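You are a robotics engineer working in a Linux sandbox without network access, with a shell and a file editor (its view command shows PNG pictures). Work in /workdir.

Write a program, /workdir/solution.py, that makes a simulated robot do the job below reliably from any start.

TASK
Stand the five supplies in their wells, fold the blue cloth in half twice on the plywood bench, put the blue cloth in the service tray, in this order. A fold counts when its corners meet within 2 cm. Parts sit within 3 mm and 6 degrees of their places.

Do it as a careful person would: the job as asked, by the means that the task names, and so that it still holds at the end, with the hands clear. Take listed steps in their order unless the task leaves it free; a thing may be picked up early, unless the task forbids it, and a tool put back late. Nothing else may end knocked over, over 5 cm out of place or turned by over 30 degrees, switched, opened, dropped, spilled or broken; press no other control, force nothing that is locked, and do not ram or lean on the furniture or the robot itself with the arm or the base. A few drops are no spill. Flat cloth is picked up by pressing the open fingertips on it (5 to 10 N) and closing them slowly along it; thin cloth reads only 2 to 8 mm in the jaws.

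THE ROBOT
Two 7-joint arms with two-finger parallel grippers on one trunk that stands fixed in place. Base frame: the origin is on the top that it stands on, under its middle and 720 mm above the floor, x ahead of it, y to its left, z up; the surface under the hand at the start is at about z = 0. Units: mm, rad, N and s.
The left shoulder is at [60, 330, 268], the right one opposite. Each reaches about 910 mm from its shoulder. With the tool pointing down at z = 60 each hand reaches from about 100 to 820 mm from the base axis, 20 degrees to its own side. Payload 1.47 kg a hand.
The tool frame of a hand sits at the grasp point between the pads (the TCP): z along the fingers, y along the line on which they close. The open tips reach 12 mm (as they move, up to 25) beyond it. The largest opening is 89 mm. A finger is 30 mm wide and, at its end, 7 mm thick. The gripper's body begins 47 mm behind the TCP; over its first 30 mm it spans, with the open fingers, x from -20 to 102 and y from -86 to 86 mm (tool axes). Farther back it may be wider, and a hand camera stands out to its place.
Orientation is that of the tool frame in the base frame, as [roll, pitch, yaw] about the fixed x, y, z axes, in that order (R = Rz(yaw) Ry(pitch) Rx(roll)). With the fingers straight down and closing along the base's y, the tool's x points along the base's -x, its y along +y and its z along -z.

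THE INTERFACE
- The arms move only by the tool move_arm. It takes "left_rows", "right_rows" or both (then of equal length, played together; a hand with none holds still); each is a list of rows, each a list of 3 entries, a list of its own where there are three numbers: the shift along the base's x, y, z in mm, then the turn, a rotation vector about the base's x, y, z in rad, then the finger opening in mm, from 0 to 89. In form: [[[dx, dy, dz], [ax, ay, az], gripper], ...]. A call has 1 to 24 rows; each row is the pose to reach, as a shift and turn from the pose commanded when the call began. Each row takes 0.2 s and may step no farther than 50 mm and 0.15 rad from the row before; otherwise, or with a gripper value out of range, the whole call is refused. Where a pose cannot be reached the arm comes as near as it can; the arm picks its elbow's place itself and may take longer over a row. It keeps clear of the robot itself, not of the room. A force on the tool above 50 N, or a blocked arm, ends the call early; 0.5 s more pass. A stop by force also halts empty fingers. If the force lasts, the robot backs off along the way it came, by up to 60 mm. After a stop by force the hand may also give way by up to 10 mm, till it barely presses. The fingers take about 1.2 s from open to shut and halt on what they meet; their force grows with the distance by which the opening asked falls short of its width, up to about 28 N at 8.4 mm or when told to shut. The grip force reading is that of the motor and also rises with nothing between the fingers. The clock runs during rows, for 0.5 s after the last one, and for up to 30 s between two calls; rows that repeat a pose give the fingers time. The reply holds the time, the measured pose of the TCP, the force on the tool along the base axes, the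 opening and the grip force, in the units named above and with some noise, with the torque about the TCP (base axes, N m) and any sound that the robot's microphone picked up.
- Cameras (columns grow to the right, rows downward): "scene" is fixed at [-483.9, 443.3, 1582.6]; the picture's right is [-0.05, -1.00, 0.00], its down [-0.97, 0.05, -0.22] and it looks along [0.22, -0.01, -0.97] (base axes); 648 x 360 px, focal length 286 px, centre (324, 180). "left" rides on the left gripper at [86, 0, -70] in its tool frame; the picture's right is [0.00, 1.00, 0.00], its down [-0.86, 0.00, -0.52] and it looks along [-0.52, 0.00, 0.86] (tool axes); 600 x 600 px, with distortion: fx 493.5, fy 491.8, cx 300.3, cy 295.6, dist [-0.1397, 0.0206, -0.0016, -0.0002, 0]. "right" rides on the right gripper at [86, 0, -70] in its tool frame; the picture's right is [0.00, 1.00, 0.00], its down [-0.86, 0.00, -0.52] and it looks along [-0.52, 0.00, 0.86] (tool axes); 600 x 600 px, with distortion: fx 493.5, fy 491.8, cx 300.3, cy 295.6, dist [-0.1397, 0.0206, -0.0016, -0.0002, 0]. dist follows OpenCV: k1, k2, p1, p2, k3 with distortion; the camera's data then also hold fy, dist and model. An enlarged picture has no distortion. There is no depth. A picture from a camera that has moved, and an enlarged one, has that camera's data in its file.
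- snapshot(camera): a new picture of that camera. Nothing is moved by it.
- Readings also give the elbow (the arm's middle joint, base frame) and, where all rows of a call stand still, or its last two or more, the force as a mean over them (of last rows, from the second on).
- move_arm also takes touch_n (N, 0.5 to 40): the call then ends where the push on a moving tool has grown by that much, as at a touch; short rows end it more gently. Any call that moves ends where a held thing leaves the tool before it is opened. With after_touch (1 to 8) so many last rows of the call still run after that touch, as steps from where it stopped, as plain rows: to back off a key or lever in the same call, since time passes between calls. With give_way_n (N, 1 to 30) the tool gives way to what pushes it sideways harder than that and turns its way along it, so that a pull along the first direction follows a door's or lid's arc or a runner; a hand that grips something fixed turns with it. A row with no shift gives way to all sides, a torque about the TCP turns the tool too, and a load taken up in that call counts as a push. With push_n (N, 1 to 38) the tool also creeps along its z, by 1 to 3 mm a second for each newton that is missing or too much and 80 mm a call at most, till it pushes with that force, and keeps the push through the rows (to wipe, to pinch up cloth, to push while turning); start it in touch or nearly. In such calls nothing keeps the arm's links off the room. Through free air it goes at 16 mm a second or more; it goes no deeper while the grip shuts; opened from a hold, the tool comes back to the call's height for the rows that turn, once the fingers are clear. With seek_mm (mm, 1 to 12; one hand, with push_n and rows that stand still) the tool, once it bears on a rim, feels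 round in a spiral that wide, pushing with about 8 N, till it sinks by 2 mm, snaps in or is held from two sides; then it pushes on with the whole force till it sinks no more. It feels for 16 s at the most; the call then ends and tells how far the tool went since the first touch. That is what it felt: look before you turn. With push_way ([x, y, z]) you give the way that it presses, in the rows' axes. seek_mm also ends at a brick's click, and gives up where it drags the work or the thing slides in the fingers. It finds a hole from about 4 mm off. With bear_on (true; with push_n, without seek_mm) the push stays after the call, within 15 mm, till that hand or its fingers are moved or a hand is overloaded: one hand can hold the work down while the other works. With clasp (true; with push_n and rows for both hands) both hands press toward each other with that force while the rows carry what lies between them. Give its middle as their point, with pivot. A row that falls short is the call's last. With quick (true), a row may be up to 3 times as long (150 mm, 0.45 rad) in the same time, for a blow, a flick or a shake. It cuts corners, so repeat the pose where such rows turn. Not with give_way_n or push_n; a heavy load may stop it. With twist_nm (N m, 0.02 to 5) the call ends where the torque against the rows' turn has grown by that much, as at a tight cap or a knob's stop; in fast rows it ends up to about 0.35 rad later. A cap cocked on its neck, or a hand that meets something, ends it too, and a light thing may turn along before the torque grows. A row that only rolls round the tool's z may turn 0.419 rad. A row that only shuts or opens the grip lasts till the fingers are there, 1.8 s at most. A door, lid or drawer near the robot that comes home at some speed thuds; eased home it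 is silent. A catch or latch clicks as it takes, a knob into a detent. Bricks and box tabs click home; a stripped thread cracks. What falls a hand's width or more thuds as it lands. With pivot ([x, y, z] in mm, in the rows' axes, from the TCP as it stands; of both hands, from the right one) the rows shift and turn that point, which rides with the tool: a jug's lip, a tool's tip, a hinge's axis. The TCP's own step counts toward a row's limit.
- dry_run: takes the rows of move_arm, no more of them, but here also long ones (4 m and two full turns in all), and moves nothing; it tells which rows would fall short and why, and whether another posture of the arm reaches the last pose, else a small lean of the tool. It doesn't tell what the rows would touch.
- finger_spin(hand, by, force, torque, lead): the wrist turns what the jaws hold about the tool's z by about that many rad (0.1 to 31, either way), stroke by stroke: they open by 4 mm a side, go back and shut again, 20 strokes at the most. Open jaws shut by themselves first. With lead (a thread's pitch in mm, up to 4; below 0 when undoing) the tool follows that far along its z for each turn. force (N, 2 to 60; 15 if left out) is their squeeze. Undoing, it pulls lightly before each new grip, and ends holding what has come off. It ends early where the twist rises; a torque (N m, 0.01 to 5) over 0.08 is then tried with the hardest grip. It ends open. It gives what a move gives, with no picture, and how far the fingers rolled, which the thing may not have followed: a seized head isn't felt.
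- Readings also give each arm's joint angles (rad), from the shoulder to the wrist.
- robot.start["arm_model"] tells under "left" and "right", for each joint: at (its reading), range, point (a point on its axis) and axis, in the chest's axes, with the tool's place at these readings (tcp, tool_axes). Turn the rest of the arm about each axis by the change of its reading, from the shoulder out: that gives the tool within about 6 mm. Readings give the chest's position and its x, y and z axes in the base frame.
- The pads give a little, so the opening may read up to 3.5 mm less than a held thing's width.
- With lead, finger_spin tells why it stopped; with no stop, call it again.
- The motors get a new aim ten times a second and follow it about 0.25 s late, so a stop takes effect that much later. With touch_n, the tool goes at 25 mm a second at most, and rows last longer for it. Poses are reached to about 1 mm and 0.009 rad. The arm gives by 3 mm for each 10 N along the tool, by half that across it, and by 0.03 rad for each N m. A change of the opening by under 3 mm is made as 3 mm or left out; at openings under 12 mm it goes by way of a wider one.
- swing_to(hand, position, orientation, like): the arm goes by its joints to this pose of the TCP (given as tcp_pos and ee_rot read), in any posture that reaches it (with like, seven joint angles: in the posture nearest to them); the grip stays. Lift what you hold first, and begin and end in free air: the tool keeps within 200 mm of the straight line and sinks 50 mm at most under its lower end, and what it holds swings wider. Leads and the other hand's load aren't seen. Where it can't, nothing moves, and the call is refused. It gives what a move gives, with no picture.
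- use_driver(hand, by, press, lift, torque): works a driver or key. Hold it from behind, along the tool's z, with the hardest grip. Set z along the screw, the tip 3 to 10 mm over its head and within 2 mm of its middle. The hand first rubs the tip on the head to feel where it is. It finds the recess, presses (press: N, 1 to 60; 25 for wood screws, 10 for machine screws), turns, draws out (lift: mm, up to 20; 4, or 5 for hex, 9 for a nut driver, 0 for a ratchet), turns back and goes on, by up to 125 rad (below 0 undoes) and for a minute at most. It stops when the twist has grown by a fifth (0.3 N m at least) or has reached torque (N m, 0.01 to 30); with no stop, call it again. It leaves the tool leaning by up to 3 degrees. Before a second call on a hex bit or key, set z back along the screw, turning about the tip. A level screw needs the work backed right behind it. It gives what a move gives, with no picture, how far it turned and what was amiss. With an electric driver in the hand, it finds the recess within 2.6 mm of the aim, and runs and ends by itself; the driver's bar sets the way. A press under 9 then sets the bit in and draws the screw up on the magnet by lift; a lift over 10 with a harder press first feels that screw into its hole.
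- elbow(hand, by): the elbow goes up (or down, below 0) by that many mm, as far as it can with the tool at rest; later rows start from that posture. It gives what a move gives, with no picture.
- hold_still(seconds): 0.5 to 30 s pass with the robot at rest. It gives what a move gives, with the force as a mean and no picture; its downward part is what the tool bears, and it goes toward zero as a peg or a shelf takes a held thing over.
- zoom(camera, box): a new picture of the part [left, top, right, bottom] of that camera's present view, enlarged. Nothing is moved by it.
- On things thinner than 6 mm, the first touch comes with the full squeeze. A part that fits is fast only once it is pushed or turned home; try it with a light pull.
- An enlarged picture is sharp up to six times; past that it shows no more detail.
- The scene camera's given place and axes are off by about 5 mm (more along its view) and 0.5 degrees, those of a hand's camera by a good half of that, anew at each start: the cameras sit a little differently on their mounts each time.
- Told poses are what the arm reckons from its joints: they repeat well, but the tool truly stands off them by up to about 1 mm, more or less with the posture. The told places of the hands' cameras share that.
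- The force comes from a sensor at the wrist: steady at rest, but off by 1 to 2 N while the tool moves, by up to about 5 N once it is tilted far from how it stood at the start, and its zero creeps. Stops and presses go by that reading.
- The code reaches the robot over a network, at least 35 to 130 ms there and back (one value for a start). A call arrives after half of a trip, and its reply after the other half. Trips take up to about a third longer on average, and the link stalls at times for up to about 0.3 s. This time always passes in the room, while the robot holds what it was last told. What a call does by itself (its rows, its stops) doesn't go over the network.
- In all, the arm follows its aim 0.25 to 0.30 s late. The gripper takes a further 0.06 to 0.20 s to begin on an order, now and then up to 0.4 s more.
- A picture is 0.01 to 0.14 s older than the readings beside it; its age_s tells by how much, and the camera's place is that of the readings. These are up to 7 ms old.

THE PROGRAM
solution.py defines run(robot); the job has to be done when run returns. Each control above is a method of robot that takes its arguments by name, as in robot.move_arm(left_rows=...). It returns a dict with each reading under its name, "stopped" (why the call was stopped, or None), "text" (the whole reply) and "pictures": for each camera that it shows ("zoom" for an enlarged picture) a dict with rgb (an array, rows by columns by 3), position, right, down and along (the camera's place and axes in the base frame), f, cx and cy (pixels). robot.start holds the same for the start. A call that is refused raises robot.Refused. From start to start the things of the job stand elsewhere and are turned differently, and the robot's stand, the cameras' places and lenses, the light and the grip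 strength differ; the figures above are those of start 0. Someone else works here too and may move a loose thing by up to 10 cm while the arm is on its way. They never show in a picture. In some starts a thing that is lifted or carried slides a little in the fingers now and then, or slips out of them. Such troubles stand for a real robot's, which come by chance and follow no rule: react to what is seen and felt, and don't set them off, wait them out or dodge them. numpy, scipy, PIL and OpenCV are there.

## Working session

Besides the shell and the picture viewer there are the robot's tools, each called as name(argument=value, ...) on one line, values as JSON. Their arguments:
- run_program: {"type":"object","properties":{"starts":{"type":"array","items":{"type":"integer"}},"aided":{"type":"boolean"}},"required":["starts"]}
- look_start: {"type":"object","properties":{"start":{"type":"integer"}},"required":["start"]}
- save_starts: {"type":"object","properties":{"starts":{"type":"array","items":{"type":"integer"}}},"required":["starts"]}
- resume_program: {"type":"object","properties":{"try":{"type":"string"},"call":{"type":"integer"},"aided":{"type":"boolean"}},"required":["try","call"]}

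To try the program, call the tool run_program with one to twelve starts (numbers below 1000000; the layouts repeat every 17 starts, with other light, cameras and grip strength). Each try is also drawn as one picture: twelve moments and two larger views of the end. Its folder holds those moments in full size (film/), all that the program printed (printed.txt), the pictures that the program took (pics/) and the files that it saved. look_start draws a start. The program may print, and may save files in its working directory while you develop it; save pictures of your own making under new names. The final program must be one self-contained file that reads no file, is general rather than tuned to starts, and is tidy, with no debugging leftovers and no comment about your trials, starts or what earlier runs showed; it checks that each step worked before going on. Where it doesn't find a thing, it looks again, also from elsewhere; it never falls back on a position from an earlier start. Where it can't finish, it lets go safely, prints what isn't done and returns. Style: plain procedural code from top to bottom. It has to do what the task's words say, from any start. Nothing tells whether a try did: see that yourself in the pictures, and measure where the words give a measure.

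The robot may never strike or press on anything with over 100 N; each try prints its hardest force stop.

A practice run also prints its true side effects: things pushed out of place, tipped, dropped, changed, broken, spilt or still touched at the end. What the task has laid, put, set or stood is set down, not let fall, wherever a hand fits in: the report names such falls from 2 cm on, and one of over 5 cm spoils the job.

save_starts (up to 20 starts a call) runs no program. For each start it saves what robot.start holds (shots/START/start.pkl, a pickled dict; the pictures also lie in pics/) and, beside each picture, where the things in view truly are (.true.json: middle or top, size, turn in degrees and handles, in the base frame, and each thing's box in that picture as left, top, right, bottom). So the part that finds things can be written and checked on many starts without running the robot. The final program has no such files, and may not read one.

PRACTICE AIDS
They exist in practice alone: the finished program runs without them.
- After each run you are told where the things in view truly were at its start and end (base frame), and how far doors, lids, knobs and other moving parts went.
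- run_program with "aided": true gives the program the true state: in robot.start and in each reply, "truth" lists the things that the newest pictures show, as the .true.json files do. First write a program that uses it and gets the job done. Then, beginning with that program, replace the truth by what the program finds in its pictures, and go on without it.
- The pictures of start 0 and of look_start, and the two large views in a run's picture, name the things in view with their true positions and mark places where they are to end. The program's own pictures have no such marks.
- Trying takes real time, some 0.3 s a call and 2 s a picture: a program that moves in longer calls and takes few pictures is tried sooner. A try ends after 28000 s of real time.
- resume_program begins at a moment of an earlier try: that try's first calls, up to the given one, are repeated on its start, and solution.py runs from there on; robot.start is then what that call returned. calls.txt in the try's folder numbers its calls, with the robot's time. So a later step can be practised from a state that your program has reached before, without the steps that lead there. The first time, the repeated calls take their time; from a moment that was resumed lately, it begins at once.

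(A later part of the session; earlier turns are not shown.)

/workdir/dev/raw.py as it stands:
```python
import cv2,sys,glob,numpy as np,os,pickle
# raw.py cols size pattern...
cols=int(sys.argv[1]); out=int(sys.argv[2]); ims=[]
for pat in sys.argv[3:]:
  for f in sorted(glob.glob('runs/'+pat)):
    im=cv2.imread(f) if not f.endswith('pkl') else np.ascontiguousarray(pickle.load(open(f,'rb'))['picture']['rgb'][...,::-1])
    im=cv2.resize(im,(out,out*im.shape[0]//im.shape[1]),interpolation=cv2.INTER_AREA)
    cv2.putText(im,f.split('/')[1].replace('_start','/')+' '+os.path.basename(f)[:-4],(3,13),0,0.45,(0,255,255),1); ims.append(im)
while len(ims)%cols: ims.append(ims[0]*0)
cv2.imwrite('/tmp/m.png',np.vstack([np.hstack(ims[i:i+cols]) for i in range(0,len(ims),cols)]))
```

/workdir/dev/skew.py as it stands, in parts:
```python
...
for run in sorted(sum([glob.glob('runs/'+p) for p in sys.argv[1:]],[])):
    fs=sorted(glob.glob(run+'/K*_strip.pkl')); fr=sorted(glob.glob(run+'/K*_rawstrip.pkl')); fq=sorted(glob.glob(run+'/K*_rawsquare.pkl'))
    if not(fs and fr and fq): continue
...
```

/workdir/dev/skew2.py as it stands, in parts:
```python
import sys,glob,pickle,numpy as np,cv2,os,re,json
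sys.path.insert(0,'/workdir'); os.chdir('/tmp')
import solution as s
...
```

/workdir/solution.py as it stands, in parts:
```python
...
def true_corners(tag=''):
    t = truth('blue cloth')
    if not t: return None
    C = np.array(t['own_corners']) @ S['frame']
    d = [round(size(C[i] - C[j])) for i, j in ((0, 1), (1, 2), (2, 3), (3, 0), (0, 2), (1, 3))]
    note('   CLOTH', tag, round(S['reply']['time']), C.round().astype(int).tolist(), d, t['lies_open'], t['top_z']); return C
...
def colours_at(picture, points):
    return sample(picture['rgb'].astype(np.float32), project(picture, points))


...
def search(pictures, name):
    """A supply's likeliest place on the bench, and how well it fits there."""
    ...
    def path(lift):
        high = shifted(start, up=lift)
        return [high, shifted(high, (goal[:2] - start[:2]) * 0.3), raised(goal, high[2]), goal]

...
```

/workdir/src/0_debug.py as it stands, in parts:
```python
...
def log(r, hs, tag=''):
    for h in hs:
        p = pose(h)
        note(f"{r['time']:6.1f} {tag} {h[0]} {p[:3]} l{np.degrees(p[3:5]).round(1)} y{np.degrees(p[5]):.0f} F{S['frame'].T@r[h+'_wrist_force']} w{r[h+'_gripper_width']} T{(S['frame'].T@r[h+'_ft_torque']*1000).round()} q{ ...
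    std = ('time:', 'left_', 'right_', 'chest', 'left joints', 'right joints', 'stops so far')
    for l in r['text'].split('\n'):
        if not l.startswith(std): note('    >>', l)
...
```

View /tmp/m.png

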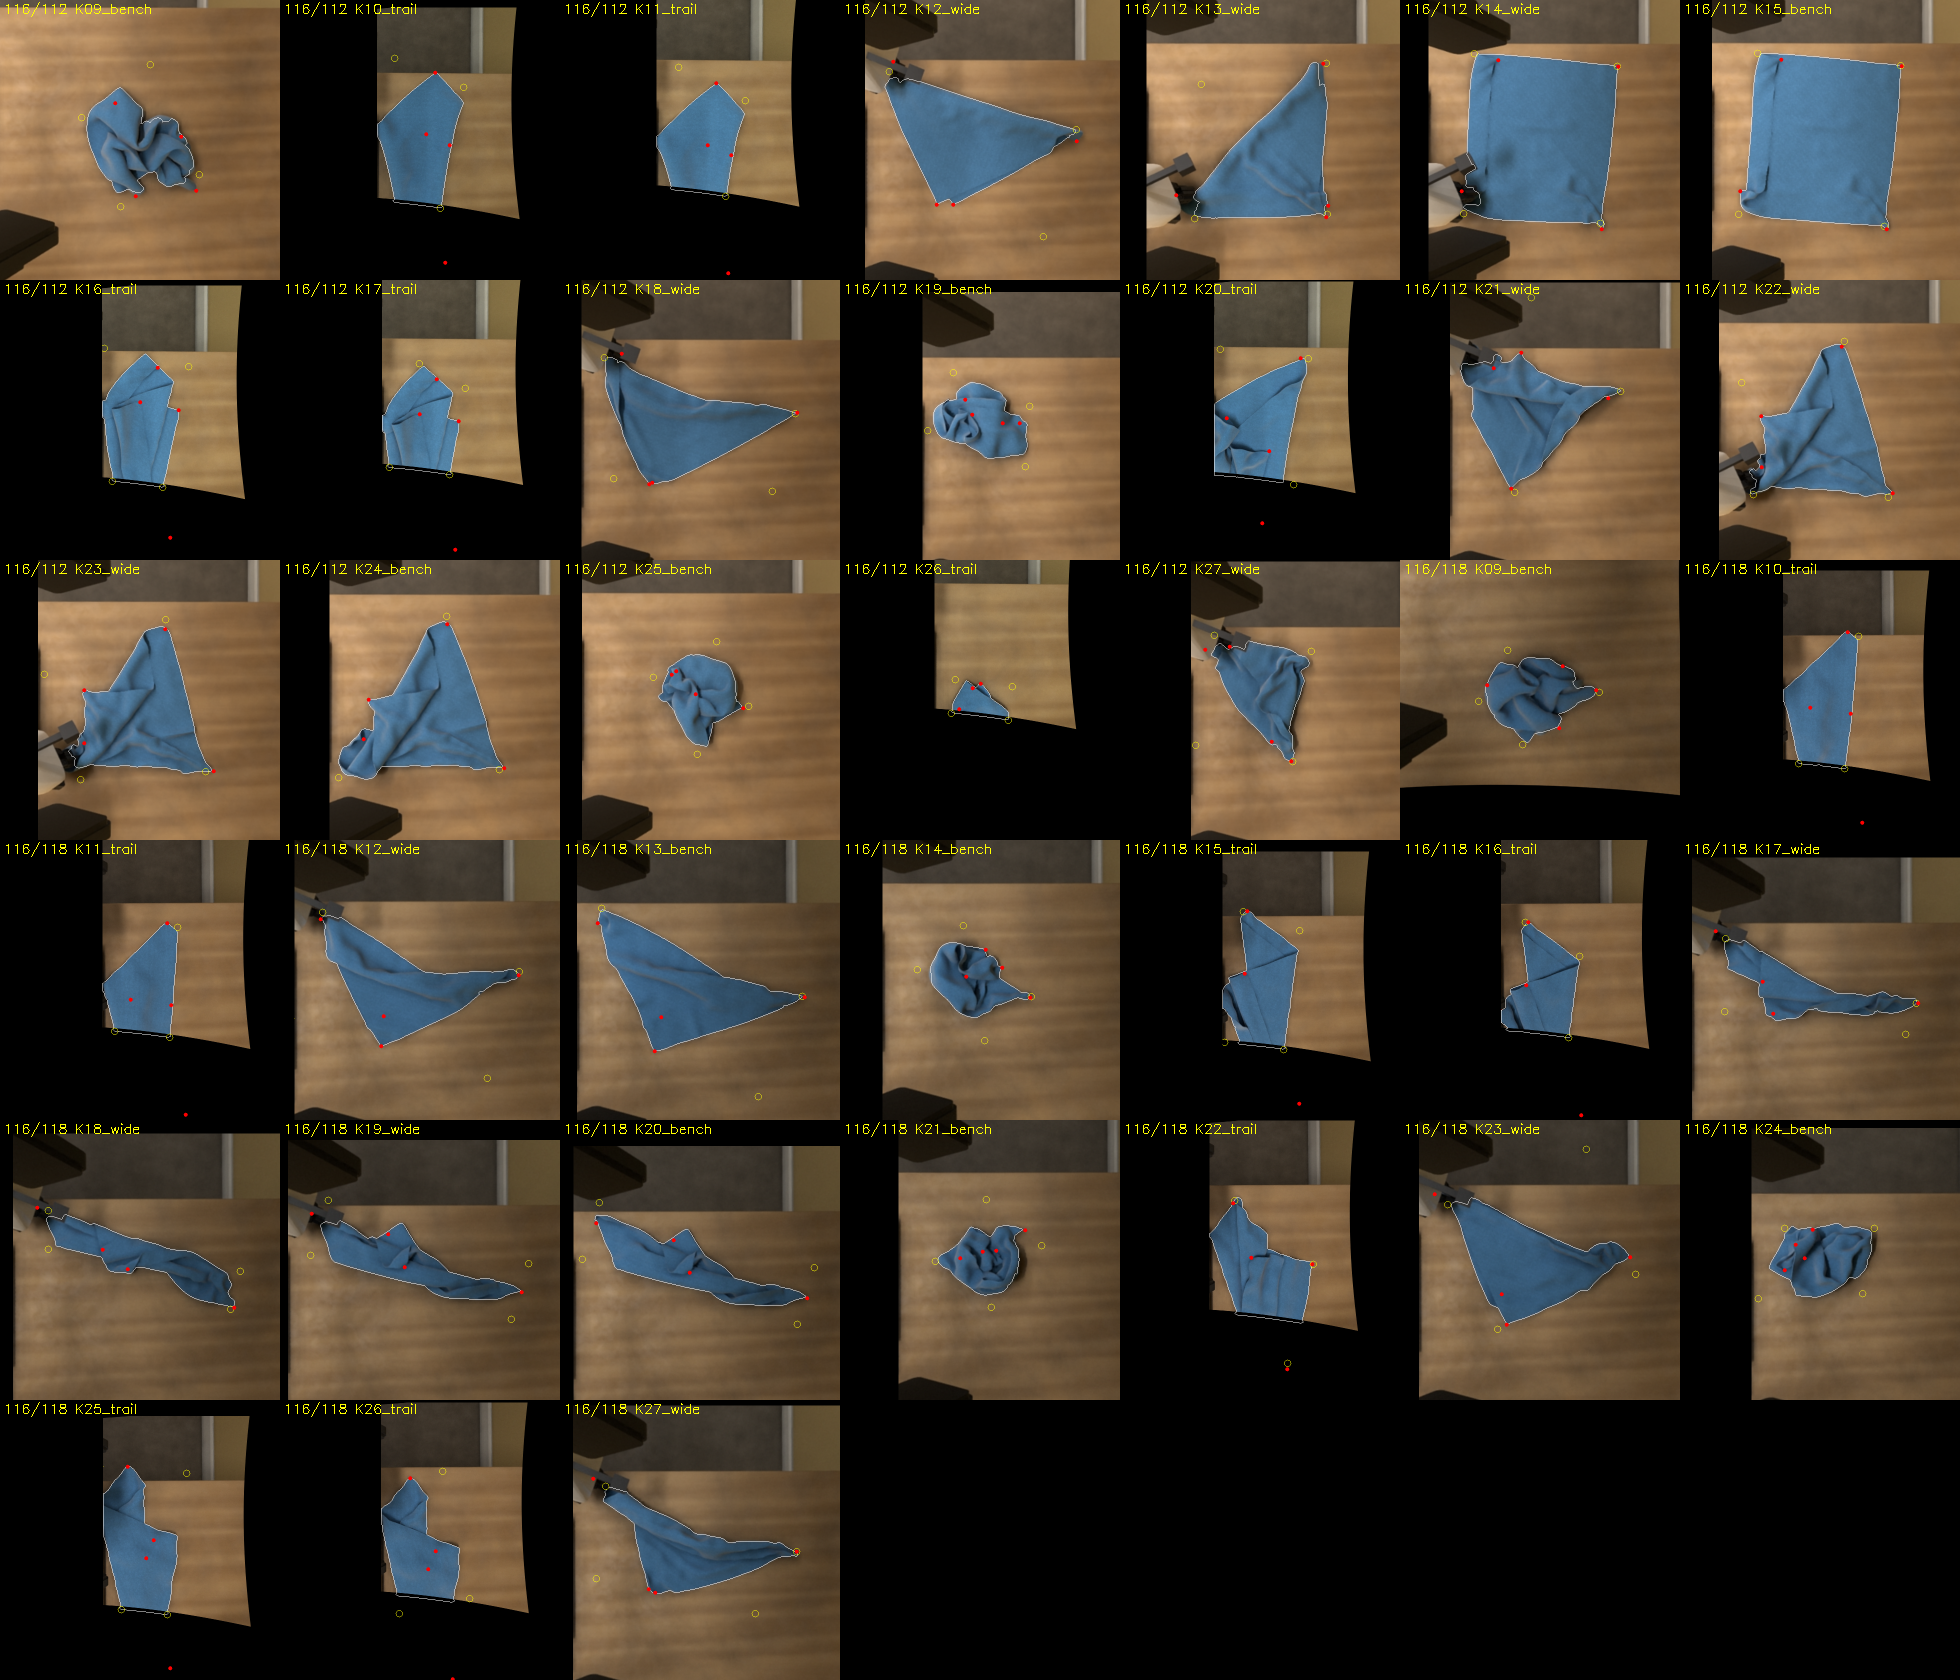

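```bash
cd /workdir; cat > dev/corner_a.py <<'E'
import sys,glob,pickle,numpy as np,cv2,os,re
sys.path.insert(0,'/workdir'); os.chdir('/tmp')
import solution as s
os.chdir('/workdir')
ims=[]
def load(f):
    d=pickle.load(open(f,'rb')); t=[t for t in d['truth'] if t['name']=='blue cloth' and 'centre' in t][0]; return d['picture'],np.array(t['own_corners'])@d['frame']
for run in sorted(sum([glob.glob('runs/'+p) for p in sys.argv[2:]],[])):
    fs=sorted(glob.glob(run+'/K*.pkl'),key=lambda f:int(re.search(r'/K(\d+)',f)[1]))
    k=[i for i,f in enumerate(fs) if f.endswith(('_folded.pkl','_rawstrip.pkl'))]
    if not k: continue
    b=[f for f in fs[:k[0]] if f.endswith('_bench.pkl')][-1]
    pair=[]
    for f in (b,fs[k[0]]):
        pic,C=load(f); i=np.argmax(C[:,1]-C[:,0]); c=C[i,:2]
        g=np.arange(-25,85,0.55); u,v=np.meshgrid(c[0]+g,c[1]-g)
        im=s.colours_at(pic,np.dstack([u,v,np.full(u.shape,3.)]))
        im=np.clip(im*200/np.percentile(im[...,2],90),0,255).astype(np.uint8)[...,::-1].copy()
        for p in C: cv2.circle(im,(int((p[0]-c[0]+25)/.55),int((c[1]-p[1]+25)/.55)),3,(0,0,255),-1)
        near=C[np.linalg.norm(C[:,:2]-c,axis=1)<70]
        cv2.putText(im,run[5:].replace('_start','/')+f' z{near[:,2].max():.0f}',(3,14),0,0.5,(0,255,255),1); pair.append(im)
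    ims.append(np.vstack(pair))
cols=int(sys.argv[1])
while len(ims)%cols: ims.append(ims[0]*0)
cv2.imwrite('/tmp/m.png',np.vstack([np.hstack(ims[i:i+cols]) for i in range(0,len(ims),cols)]))
E
python3 dev/corner_a.py 10 '115_*' '116_*' '108_*'
```

```text
(no output)
```

View /tmp/m.png

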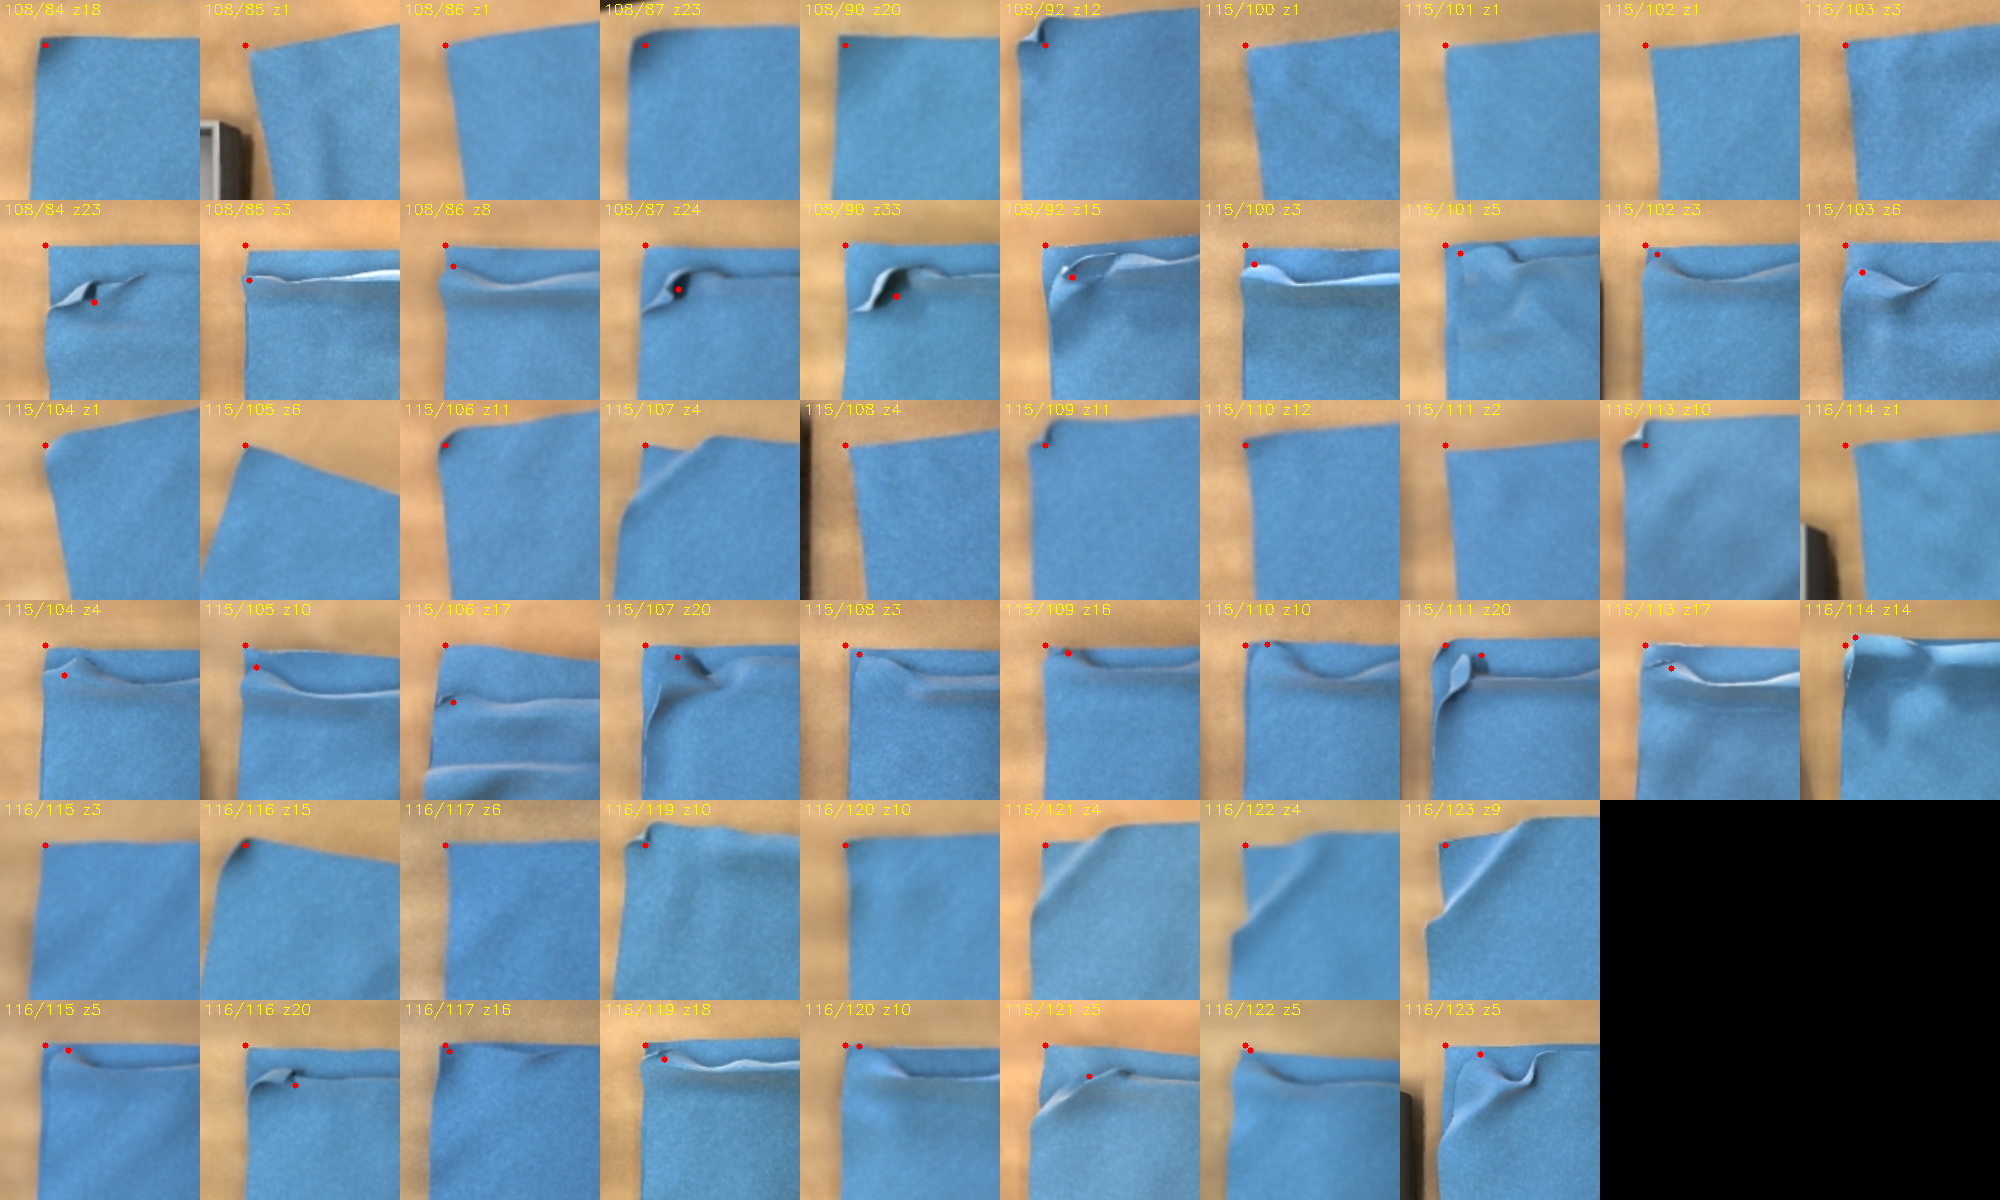

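```bash
cd /workdir; python3 - <<'E'
import glob,re,json,numpy as np
for run in sorted(glob.glob('runs/10[78]_*')+glob.glob('runs/11[56]_*')):
    line=run[5:]; last=None; gaps=[]
    for l in open(run+'/log.txt'):
        m=re.match(r'\s+CLOTH (\w+) (\d+) (\[\[.*\]\]) ',l)
        n=re.match(r'\s+note ahead (\w+) \[(.*)\] \[(.*)\] (.*)',l)
        if n: gaps.append((n[1][0],float(n[4]),np.array(n[3].split(),float)))
        if not m: continue
        C=np.array(json.loads(m[3]),float)
        if m[1]=='bench': last=C
        if m[1]=='bare' and last is not None:
            o=[np.argmax(last[:,:2]@d) for d in ([-1,1],[1,1],[-1,-1],[1,-1])]
            line+=f'\n     spread z a,b,backL,backR {last[o,2]}'; last=None; gaps=[]
        if m[1]=='ahead':
            h,g,c=gaps[-1]; k=np.argmin(np.linalg.norm(C[:,:2]-c,axis=1))
            line+=f'  | {h} gap {g} z {C[k,2]:.0f} off {(C[k,:2]-c).round()}'
            if len(gaps)==2: line+=f' len {np.linalg.norm(gaps[0][2]-gaps[1][2]):.0f}'
        if m[1] in('folded',) : line+=' FOLDED'
    if '\n' in line: print(line)
E
```

```text
107_start67
     spread z a,b,backL,backR [23.  1. 16.  4.]  | l gap 6.3 z 1 off [ 5. -4.]  | r gap 1.2 z 1 off [ 3. -0.] len 331
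107_start68
     spread z a,b,backL,backR [1. 4. 1. 1.]  | l gap 1.4 z 3 off [ 1. -3.]  | r gap 2.4 z 11 off [-1. -5.] len 336
107_start69
     spread z a,b,backL,backR [6. 4. 1. 1.]  | l gap 5.1 z 2 off [44. -9.]  | r gap 0.5 z 1 off [-2.  2.] len 293
     spread z a,b,backL,backR [ 2.  1. 15.  3.]  | l gap 6.7 z 10 off [ 40. -17.]  | r gap 0.5 z 1 off [-2.  2.] len 299
107_start70
     spread z a,b,backL,backR [10.  4.  4.  1.]  | l gap 6.1 z 1 off [ 3. -4.]  | r gap 4.7 z 25 off [ -4. -19.] len 333
107_start72
     spread z a,b,backL,backR [3. 1. 3. 1.]  | l gap 2.3 z 1 off [-1.  6.]  | r gap 0.3 z 1 off [-0.  1.] len 329
107_start73
     spread z a,b,backL,backR [4. 4. 7. 1.]  | l gap 5.4 z 1 off [ 4. -6.]  | r gap 0.5 z 1 off [0. 0.] len 338
107_start74
     spread z a,b,backL,backR [4. 2. 9. 1.]  | l gap 0.4 z 7 off [  1. -13.]  | r gap 0.3 z 10 off [ 1. -7.] len 331
107_start75
     spread z a,b,backL,backR [17.  1.  3.  2.]  | l gap 2.0 z 2 off [ 3. -1.]  | r gap 5.3 z 1 off [-1. -4.] len 331
     spread z a,b,backL,backR [ 2.  1. 20.  1.]  | l gap 10.3 z 17 off [ 16. -19.]  | r gap 2.2 z 1 off [-1.  1.] len 340
     spread z a,b,backL,backR [15.  1.  2.  2.]  | l gap 0.7 z 2 off [-1. -0.]  | r gap 1.9 z 1 off [0. 1.] len 335
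107_start76
     spread z a,b,backL,backR [4. 1. 1. 3.]  | l gap 5.7 z 1 off [ 6. -4.]  | r gap 3.6 z 1 off [-3. -4.] len 342
     spread z a,b,backL,backR [ 1.  1. 11.  3.]  | l gap 0.6 z 1 off [ 0. -0.]  | r gap 1.7 z 1 off [-3. -3.] len 338
107_start83
     spread z a,b,backL,backR [24.  6.  2.  3.]  | l gap 2.3 z 6 off [-2.  0.]  | r gap 4.6 z 1 off [-3. -2.] len 333
108_start84
     spread z a,b,backL,backR [18.  1.  2.  4.]  | l gap 2.6 z 1 off [ 2. -1.]  | r gap 3.6 z 1 off [ 3. -4.] len 333
108_start85
     spread z a,b,backL,backR [ 1.  1. 26.  6.]  | l gap 3.2 z 1 off [ 3. -2.]  | r gap 2.0 z 1 off [1. 0.] len 334
108_start86
     spread z a,b,backL,backR [ 1.  6. 11.  1.]  | l gap 0.9 z 2 off [ 5. -3.]  | r gap 2.2 z 1 off [ 0. -2.] len 339
108_start87
     spread z a,b,backL,backR [23.  3. 12.  7.]  | l gap 3.4 z 1 off [ 2. -4.]  | r gap 0.6 z 1 off [ 2. -0.] len 330
108_start90
     spread z a,b,backL,backR [20.  5. 12.  1.]  | l gap 3.3 z 1 off [2. 5.]  | r gap 6.6 z 22 off [ -8. -14.] len 338
108_start91
     spread z a,b,backL,backR [1. 6. 1. 3.]  | l gap 23.0 z 8 off [68. -5.]  | r gap 3.3 z 3 off [ 1. -3.] len 318
108_start92
     spread z a,b,backL,backR [12.  4. 10.  4.]  | l gap 5.1 z 1 off [ 3. -2.]  | r gap 0.7 z 7 off [ 5. -4.] len 328
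108_start94
     spread z a,b,backL,backR [ 1.  1.  7. 15.]  | l gap 3.8 z 3 off [41. -7.]  | r gap 4.6 z 1 off [ 6. -6.] len 288
108_start95
     spread z a,b,backL,backR [3. 1. 2. 8.]  | l gap 3.1 z 1 off [43. -3.]  | r gap 3.8 z 3 off [ 0. -5.] len 287
115_start100
     spread z a,b,backL,backR [ 2.  5. 11.  4.]  | l gap 5.2 z 1 off [ 5. -3.]  | r gap 3.5 z 1 off [-2. -3.] len 340
     spread z a,b,backL,backR [1. 1. 2. 7.]  | l gap 0.6 z 2 off [2. 2.]  | r gap 1.6 z 6 off [-2.  2.] len 334 FOLDED
115_start101
     spread z a,b,backL,backR [12.  1.  4. 12.]  | l gap 3.2 z 1 off [ 1. -3.]  | r gap 1.8 z 1 off [ 7. -2.] len 325
     spread z a,b,backL,backR [1. 1. 8. 9.]  | l gap 1.1 z 8 off [ 1. -2.]  | r gap 3.1 z 1 off [ 2. -4.] len 328 FOLDED
115_start102
     spread z a,b,backL,backR [1. 1. 5. 8.]  | l gap 6.0 z 6 off [ 7. -3.]  | r gap 3.4 z 3 off [-2. -1.] len 339 FOLDED
115_start103
     spread z a,b,backL,backR [3. 1. 1. 1.]  | l gap 5.7 z 1 off [ 4. -2.]  | r gap 1.6 z 4 off [ 4. -5.] len 331 FOLDED
115_start104
     spread z a,b,backL,backR [1. 4. 4. 6.]  | l gap 1.3 z 6 off [ 2. -2.]  | r gap 0.7 z 8 off [ 0. -2.] len 329 FOLDED
115_start105
     spread z a,b,backL,backR [6. 7. 1. 7.]  | l gap 2.5 z 10 off [ 4. -2.]  | r gap 1.8 z 1 off [ 0. -2.] len 337 FOLDED
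115_start106
     spread z a,b,backL,backR [11. 17.  4.  1.]  | l gap 6.5 z 1 off [ 4. -4.]  | r gap 6.4 z 12 off [ -5. -11.] len 331 FOLDED
115_start107
     spread z a,b,backL,backR [4. 2. 2. 1.]  | l gap 3.2 z 1 off [ 2. -2.]  | r gap 4.1 z 1 off [-1. -3.] len 335 FOLDED
115_start108
     spread z a,b,backL,backR [3. 6. 3. 2.]  | l gap 7.2 z 4 off [ 8. -3.]  | r gap 1.1 z 1 off [-1.  2.] len 343
     spread z a,b,backL,backR [ 4.  1. 10.  7.]  | l gap 0.1 z 3 off [1. 1.]  | r gap 1.0 z 6 off [-2. -0.] len 336 FOLDED
115_start109
     spread z a,b,backL,backR [11.  4.  8.  5.]  | l gap 2.5 z 2 off [4. 0.]  | r gap 1.5 z 2 off [ 2. -2.] len 331 FOLDED
115_start110
     spread z a,b,backL,backR [12.  4. 10.  4.]  | l gap 6.2 z 2 off [ 3. -6.]  | r gap 4.3 z 2 off [-3. -4.] len 338 FOLDED
115_start111
     spread z a,b,backL,backR [10.  1.  7.  1.]  | l gap 7.6 z 2 off [10. -3.]  | r gap 0.5 z 9 off [ 1. -0.] len 340
     spread z a,b,backL,backR [ 2.  8. 13.  2.]  | l gap 8.5 z 11 off [15. -7.]  | r gap 0.4 z 1 off [2. 2.] len 339 FOLDED
116_start113
     spread z a,b,backL,backR [10.  7.  7.  1.]  | l gap 5.0 z 1 off [ 5. -4.]  | r gap 3.5 z 7 off [-3. -6.] len 337 FOLDED
116_start114
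     spread z a,b,backL,backR [ 1.  3. 10. 11.]  | l gap 7.9 z 1 off [  3. -10.]  | r gap 3.1 z 1 off [-2. -1.] len 335 FOLDED
     spread z a,b,backL,backR [ 9.  1. 12. 18.]
116_start115
     spread z a,b,backL,backR [3. 1. 6. 3.]  | l gap 4.2 z 1 off [ 2. -4.]  | r gap 2.3 z 1 off [ 2. -3.] len 335 FOLDED
116_start116
     spread z a,b,backL,backR [15.  5.  4.  1.]  | l gap 5.9 z 1 off [ 4. -3.]  | r gap 3.1 z 1 off [-1. -1.] len 339 FOLDED
116_start117
     spread z a,b,backL,backR [ 6.  5.  1. 10.]  | l gap 6.1 z 1 off [ 3. -5.]  | r gap 2.5 z 4 off [ 1. -6.] len 333 FOLDED
116_start119
     spread z a,b,backL,backR [10.  7.  1.  7.]  | l gap 4.1 z 8 off [6. 1.]  | r gap 0.4 z 12 off [-1. -8.] len 336 FOLDED
116_start120
     spread z a,b,backL,backR [10.  5.  1.  1.]  | l gap 1.9 z 2 off [ 4. -1.]  | r gap 0.7 z 1 off [-0.  2.] len 336 FOLDED
116_start121
     spread z a,b,backL,backR [4. 4. 5. 6.]  | l gap 5.9 z 1 off [ 2. -6.]  | r gap 1.2 z 6 off [ 1. -4.] len 330 FOLDED
116_start122
     spread z a,b,backL,backR [4. 4. 4. 2.]  | l gap 7.5 z 5 off [10. -4.]  | r gap 1.5 z 3 off [ 4. -3.] len 337 FOLDED
116_start123
     spread z a,b,backL,backR [ 9.  1.  1. 10.]  | l gap 3.0 z 1 off [ 3. -3.]  | r gap 3.2 z 2 off [ 8. -6.] len 327 FOLDED
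```

```bash
cd /workdir; python3 - <<'E'
import glob,re,json,numpy as np
for run in sorted(glob.glob('runs/109_*')+glob.glob('runs/11[0-4]_*')):
    line=run[5:]
    for l in open(run+'/log.txt'):
        m=re.match(r'\s+CLOTH (\w*) (\d+) (\[\[.*\]\]) ',l)
        if m:
            C=np.array(json.loads(m[3]),float); D=np.linalg.norm(C[:,None]-C,axis=2).max(); D2=np.linalg.norm(C[:,None,:2]-C[:,:2],axis=2).max()
            line+=f'  {m[1]}@{m[2]} {D:.0f}/{D2:.0f} z{C[:,2].max():.0f}'
    print(line)
E
cat dev/exp_crimp.py
```

```text
109_start90  rawsquare@303 34/17 z31  down@313 35/18 z32  shut@321 21/11 z21  square@329 21/10 z21  near@331 21/10 z21  square@345 28/9 z24  near@347 28/9 z24
110_start90  rawsquare@303 34/17 z31  down@312 37/20 z33  shut@322 27/15 z24  square@330 24/11 z23  near@332 24/11 z23  square@346 27/9 z27  near@348 27/9 z27
111_start90  rawsquare@303 34/17 z31  down@311 9/9 z3  shut@311 9/9 z3  after@314 19/10 z18  down@320 14/11 z13  shut@320 14/11 z13  after@322 19/10 z19
112_start90  rawsquare@303 34/17 z31  down@312 9/9 z5  shut@320 8/8 z4  after@325 17/10 z15  down@333 11/10 z7  shut@333 11/10 z7  after@336 18/10 z17
113_start90  rawsquare@303 34/17 z31  down@312 11/11 z5  shut@320 9/9 z4  after@324 11/11 z7  down@332 10/10 z3  shut@332 10/10 z3  after@334 10/10 z6
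114_start90  rawsquare@303 34/17 z31  square@326 9/9 z5  ready@340 9/9 z6  way@353 9/9 z6  way@360 7/6 z11  tray@369 8/7 z11

def crimp(corner, inward, kind, width, centre, push, shut, lift):
    yaw = heading(inward) if kind == 'diag' else heading(across(inward) * -np.sign(across(inward)[0]))

    def at(inside, z):
        p = leaning('right', (*(corner + inward * inside), 0), [0, 0, tip_length(width)], yaw, grip=width)
        return shifted(p, up=z - tip_height(p))
    travel('right', at(centre + 45, 70))
    move({'right': [at(centre + 45, 24), at(centre + 2, 15), at(centre, 7)]}, step=10)
    press({'right': [pose('right')] * 7}, push)
    keep('down', picture=take_picture('right')); true_corners('down')
    if width: press({'right': [shifted(pose('right'), grip=w) for w in (closing(width) if shut == 0 else [*np.arange(width, shut, -3.5), shut, shut, shut])]}, push)
    note('   note crimp', opening('right'))
    keep('shut', picture=take_picture('right')); true_corners('shut')
    move({'right': [shifted(pose('right'), up=lift)] * 2})
    if width: move({'right': [shifted(pose('right'), grip=w) for w in (max(shut, 12), max(shut, 18), max(shut, 18))]})
    move({'right': [shifted(pose('right'), up=z) for z in (10, 60)]})


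def run(robot):
    global WAY_IN
    n = int(open('/workdir/dev/count').read()); open('/workdir/dev/count', 'w').write(str(n + 1))
    variants = eval(open('/workdir/dev/variants').read())
    v = variants[n]
    begin(robot)
    note('variant', n, v)
    S['tray'] = np.array([320., 120.]); S['row'] = np.array([322., -2., 0]); S['edge'] = 368.; S['work'] = np.array([345., 368.])
    S['camera error']['right'] = np.array([0.1, -4.9, 3.0, 0.18 * DEG, -0.16 * DEG, 0.03 * DEG])
    centre = np.array([570., 245.])
    corners = rectangle_at(centre, (168, 168), 'rawsquare')
    for step in v['steps']:
        inward = unit(corners[2] - corners[0])
        if step == 'iron':
            smooth_corner(corners[0], inward, 4)
        else:
            crimp(corners[0], inward, *step)
        keep('after', picture=take_picture('right')); true_corners('after')
    if v.get('way'):
        WAY_IN = v['way']
        draw_in(corners)
        see_cloth('right', (*(compartment() + [50, 60]), 340), compartment(), 'tray')
```

```bash
cd /workdir; for f in runs/108_start{84,87,90,92} runs/107_start{67,83,75,70}; do echo "$f: $(grep -E 'note spread|CLOTH (bench|wide|trail|folded|ahead|bare)' $f/log.txt | sed -E 's/ *note spread\?/ ?/; s/ *CLOTH ([a-z]+) ([0-9]+) .*/\1@\2/' | tr '\n' ' ' | cut -c100-600)"; done; for f in runs/116_start{114,120,121,122,117,119}; do grep -B8 'pinched napkin' $f/log.txt | grep -E '^ *[0-9]' | cut -c1-95 | tail -4; echo; done; python3 dev/raw.py 5 400 '116_start1{14,17,19,20,21,22}/K*_down.pkl' 2>&1 | tail -1; python3 dev/raw.py 6 330 '116_*/K*_down.pkl'
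```

```text
runs/108_start84: wide@94  ? 412 -0.29 0.4 0.45 -0.0 0.0 7 3 wide@131  ? 333 -0.04 0.89 0.95 -0.01 0.07 17 2 bench@140  ? 332 -0.04 0.94 0.94 -0.01 0.07 16 2 bench@154  ? 333 -0.05 0.95 1.0 -0.02 0.07 3 1 bare@171 bare@171 ahead@182 ahead@182 
runs/108_start87: ide@90  ? 249 0.33 0.46 0.15 -0.1 -0.24 36 108 wide@127  ? 331 -0.01 0.87 0.89 0.0 0.05 22 0 bench@134  ? 330 -0.0 0.92 0.89 -0.04 0.05 22 1 bench@148  ? 332 -0.01 0.95 0.97 -0.05 0.03 6 1 bare@162 bare@162 ahead@173 ahead@173 
runs/108_start90: @61 wide@94  ? 413 -0.29 0.41 0.33 -0.34 -0.01 9 1 wide@152  ? 332 -0.05 0.86 0.85 -0.11 0.08 25 1 bench@161  ? 330 -0.06 0.9 0.87 -0.03 0.08 24 1 bench@176  ? 333 -0.07 0.91 0.96 -0.05 0.06 1 1 bare@193 bare@193 ahead@205 ahead@205 
runs/108_start92: il@57 wide@91  ? 424 -0.29 0.39 0.26 -0.33 -0.0 5 1 wide@129  ? 332 0.03 0.9 0.98 -0.01 0.08 10 1 bench@138  ? 332 0.03 0.92 0.98 -0.01 0.08 10 1 bare@154 bare@154 ahead@165 ahead@165 
runs/107_start67: @56 wide@91  ? 420 -0.33 0.42 0.28 -0.0 -0.0 18 6 wide@128  ? 331 -0.04 0.92 0.9 0.01 0.08 23 2 bench@137  ? 331 -0.04 0.94 0.9 0.02 0.07 23 2 bench@150  ? 332 -0.05 0.95 0.99 0.01 0.07 2 2 bare@166 bare@166 ahead@177 ahead@177 
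runs/107_start83: @59 wide@93  ? 352 0.06 0.41 0.16 -0.35 -0.36 15 120 wide@150  ? 329 -0.08 0.81 0.8 -0.07 0.01 16 1 bench@159  ? 329 -0.08 0.86 0.8 -0.05 0.01 15 1 bench@174  ? 329 -0.09 0.91 0.91 -0.05 -0.02 10 1 bare@190 bare@190 ahead@202 ahead@202 
runs/107_start75: rail@58 wide@93  ? 419 -0.38 0.5 0.8 -0.1 -0.13 12 4 wide@129  ? 314 0.14 0.78 0.94 -0.03 0.18 12 4 bench@137  ? 313 0.14 0.81 0.94 0.01 0.19 11 4  ? 313 0.14 0.81 0.94 0.01 0.19 11 4 bare@153 bare@153 ahead@164 ahead@164 bench@175  ? 357 -0.0 0.71 0.93 -0.08 0.01 1 29  ? 357 -0.0 0.71 0.93 -0.08 0.01 1 29 bare@191 bare@191 ahead@200 ahead@200 bench@212  ? 337 0.04 0.77 0.95 0.0 -0.01 12 1 bench@226  ? 336 0.03 0.77 1.0 0.0 -0.01 5 2 bare@244 bare@244 ahead@255 ahead@255 
runs/107_start70: 92  ? 378 -0.33 0.47 0.95 0.0 0.0 13 5 wide@151  ? 334 -0.18 0.89 0.98 -0.03 0.01 11 1 bench@159  ? 334 -0.18 0.93 0.98 -0.02 0.01 11 1 bare@176 bare@176 ahead@187 ahead@187 
 317.7  r [704.8 181.2  27.1] l[-10.9  -0.2] y182 F[-0.8 -0.   4.2] w42.9 T[-28. -42.   0.] q[-
 319.1  r [700.5 179.9  29.4] l[-14.1  -0.4] y182 F[-0.1 -0.   0. ] w50.2 T[-14. -28.   0.] q[-
 321.5  r [701.2 180.5  27.7] l[-13.9  -0.3] y182 F[-1.3  0.1  5.6] w50.5 T[-71. -28. -10.] q[-
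 328.2  r [702.  180.7  29.5] l[-14.1  -0.3] y182 F[-0.4 -0.6  6.8] w3.4 T[-21.  64.  10.] q[-0

 403.3  r [616.5 199.3  27. ] l[-10.7   0.6] y177 F[0.1 0.4 4.3] w43.7 T[  7. -78.  40.] q[0.2,
 404.7  r [612.6 197.3  29.3] l[-14.1   0.5] y177 F[-0.4 -0.   0.3] w49.6 T[-14. -85.  50.] q[0
 407.1  r [613.8 198.1  27.7] l[-13.9   0.5] y177 F[-1.6  0.2  6. ] w49.9 T[-177.  -64.   30.] 
 411.5  r [614.9 197.7  30.2] l[-13.6   0.7] y177 F[-0.7 -0.3  6.6] w9.6 T[-113.  -99.   60.] q

 370.1  l [512.3 198.6  29.5] l[24.6 -0.1] y180 F[-1.6 -0.1  6.2] w35.6 T[64. 35. 30.] q[0.9, 0
 370.1  r [659.5 200.9  28.3] l[-10.5   0.4] y180 F[0.6 0.3 4.9] w35.6 T[-42. -28.  30.] q[-0.1
 378.5  l [513.4 199.   30.2] l[24.6  0. ] y180 F[-0.   0.4  5.7] w6.5 T[113. -28.  40.] q[0.9,
 378.5  r [660.  201.1  28.5] l[-10.7   0.5] y180 F[-0.4 -1.1  6.8] w4.3 T[-42.  14.  20.] q[-0

 286.3  l [564.9 195.2  30.3] l[24.2 -0.1] y179 F[-0.1  0.6  5.9] w34.8 T[127.  28.  30.] q[0.9
 286.3  r [710.  193.3  28.4] l[-10.7   0.4] y179 F[-0.9  0.1  5.7] w36.4 T[   7. -120.   10.] 
 294.8  l [565.3 195.2  30.6] l[24.2 -0.4] y179 F[-0.1  0.2  6.6] w4.0 T[-21. 134.  10.] q[0.9,
 294.8  r [711.1 193.   28.3] l[-10.9   0.6] y179 F[-1.3 -0.9  6. ] w3.2 T[ -7. -92.   0.] q[-0

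 234.9  l [501.8 232.1  28.7] l[24.4 -0.6] y179 F[-0.8  0.1  6.1] w35.2 T[ -0.  28. -30.] q[0.7
 234.9  r [649.9 229.6  28.6] l[-10.8   0.4] y179 F[-1.1 -1.3  6.5] w36.1 T[-21. -35. -20.] q[-
 244.6  l [503.  233.   29.2] l[24.7 -0.3] y179 F[0.2 1.2 5.5] w3.3 T[-28.  14. -40.] q[0.7, 0.
 244.6  r [650.  230.2  28.9] l[-10.8   0.6] y179 F[-0.7 -0.3  5.4] w3.5 T[-0. 28. 10.] q[-0.1,

 303.2  l [563.4 194.6  30.2] l[24.7 -0.3] y179 F[ 0.2 -0.1  5.4] w34.8 T[-64.  64.   0.] q[0.9
 303.2  r [712.4 193.4  26.5] l[-10.9   0.2] y179 F[-1.3 -0.   6.2] w36.0 T[-156.   14.   10.] 
 311.5  l [564.9 195.7  30.3] l[24.6 -0.5] y179 F[1.1 0.1 5.8] w3.1 T[ 7.  7. 10.] q[0.9, 1.0, 
 311.5  r [712.8 193.3  26.8] l[-10.9   0.4] y178 F[-1.6 -0.4  6.1] w4.3 T[-127.   28.    0.] q

ValueError: need at least one array to concatenate
```

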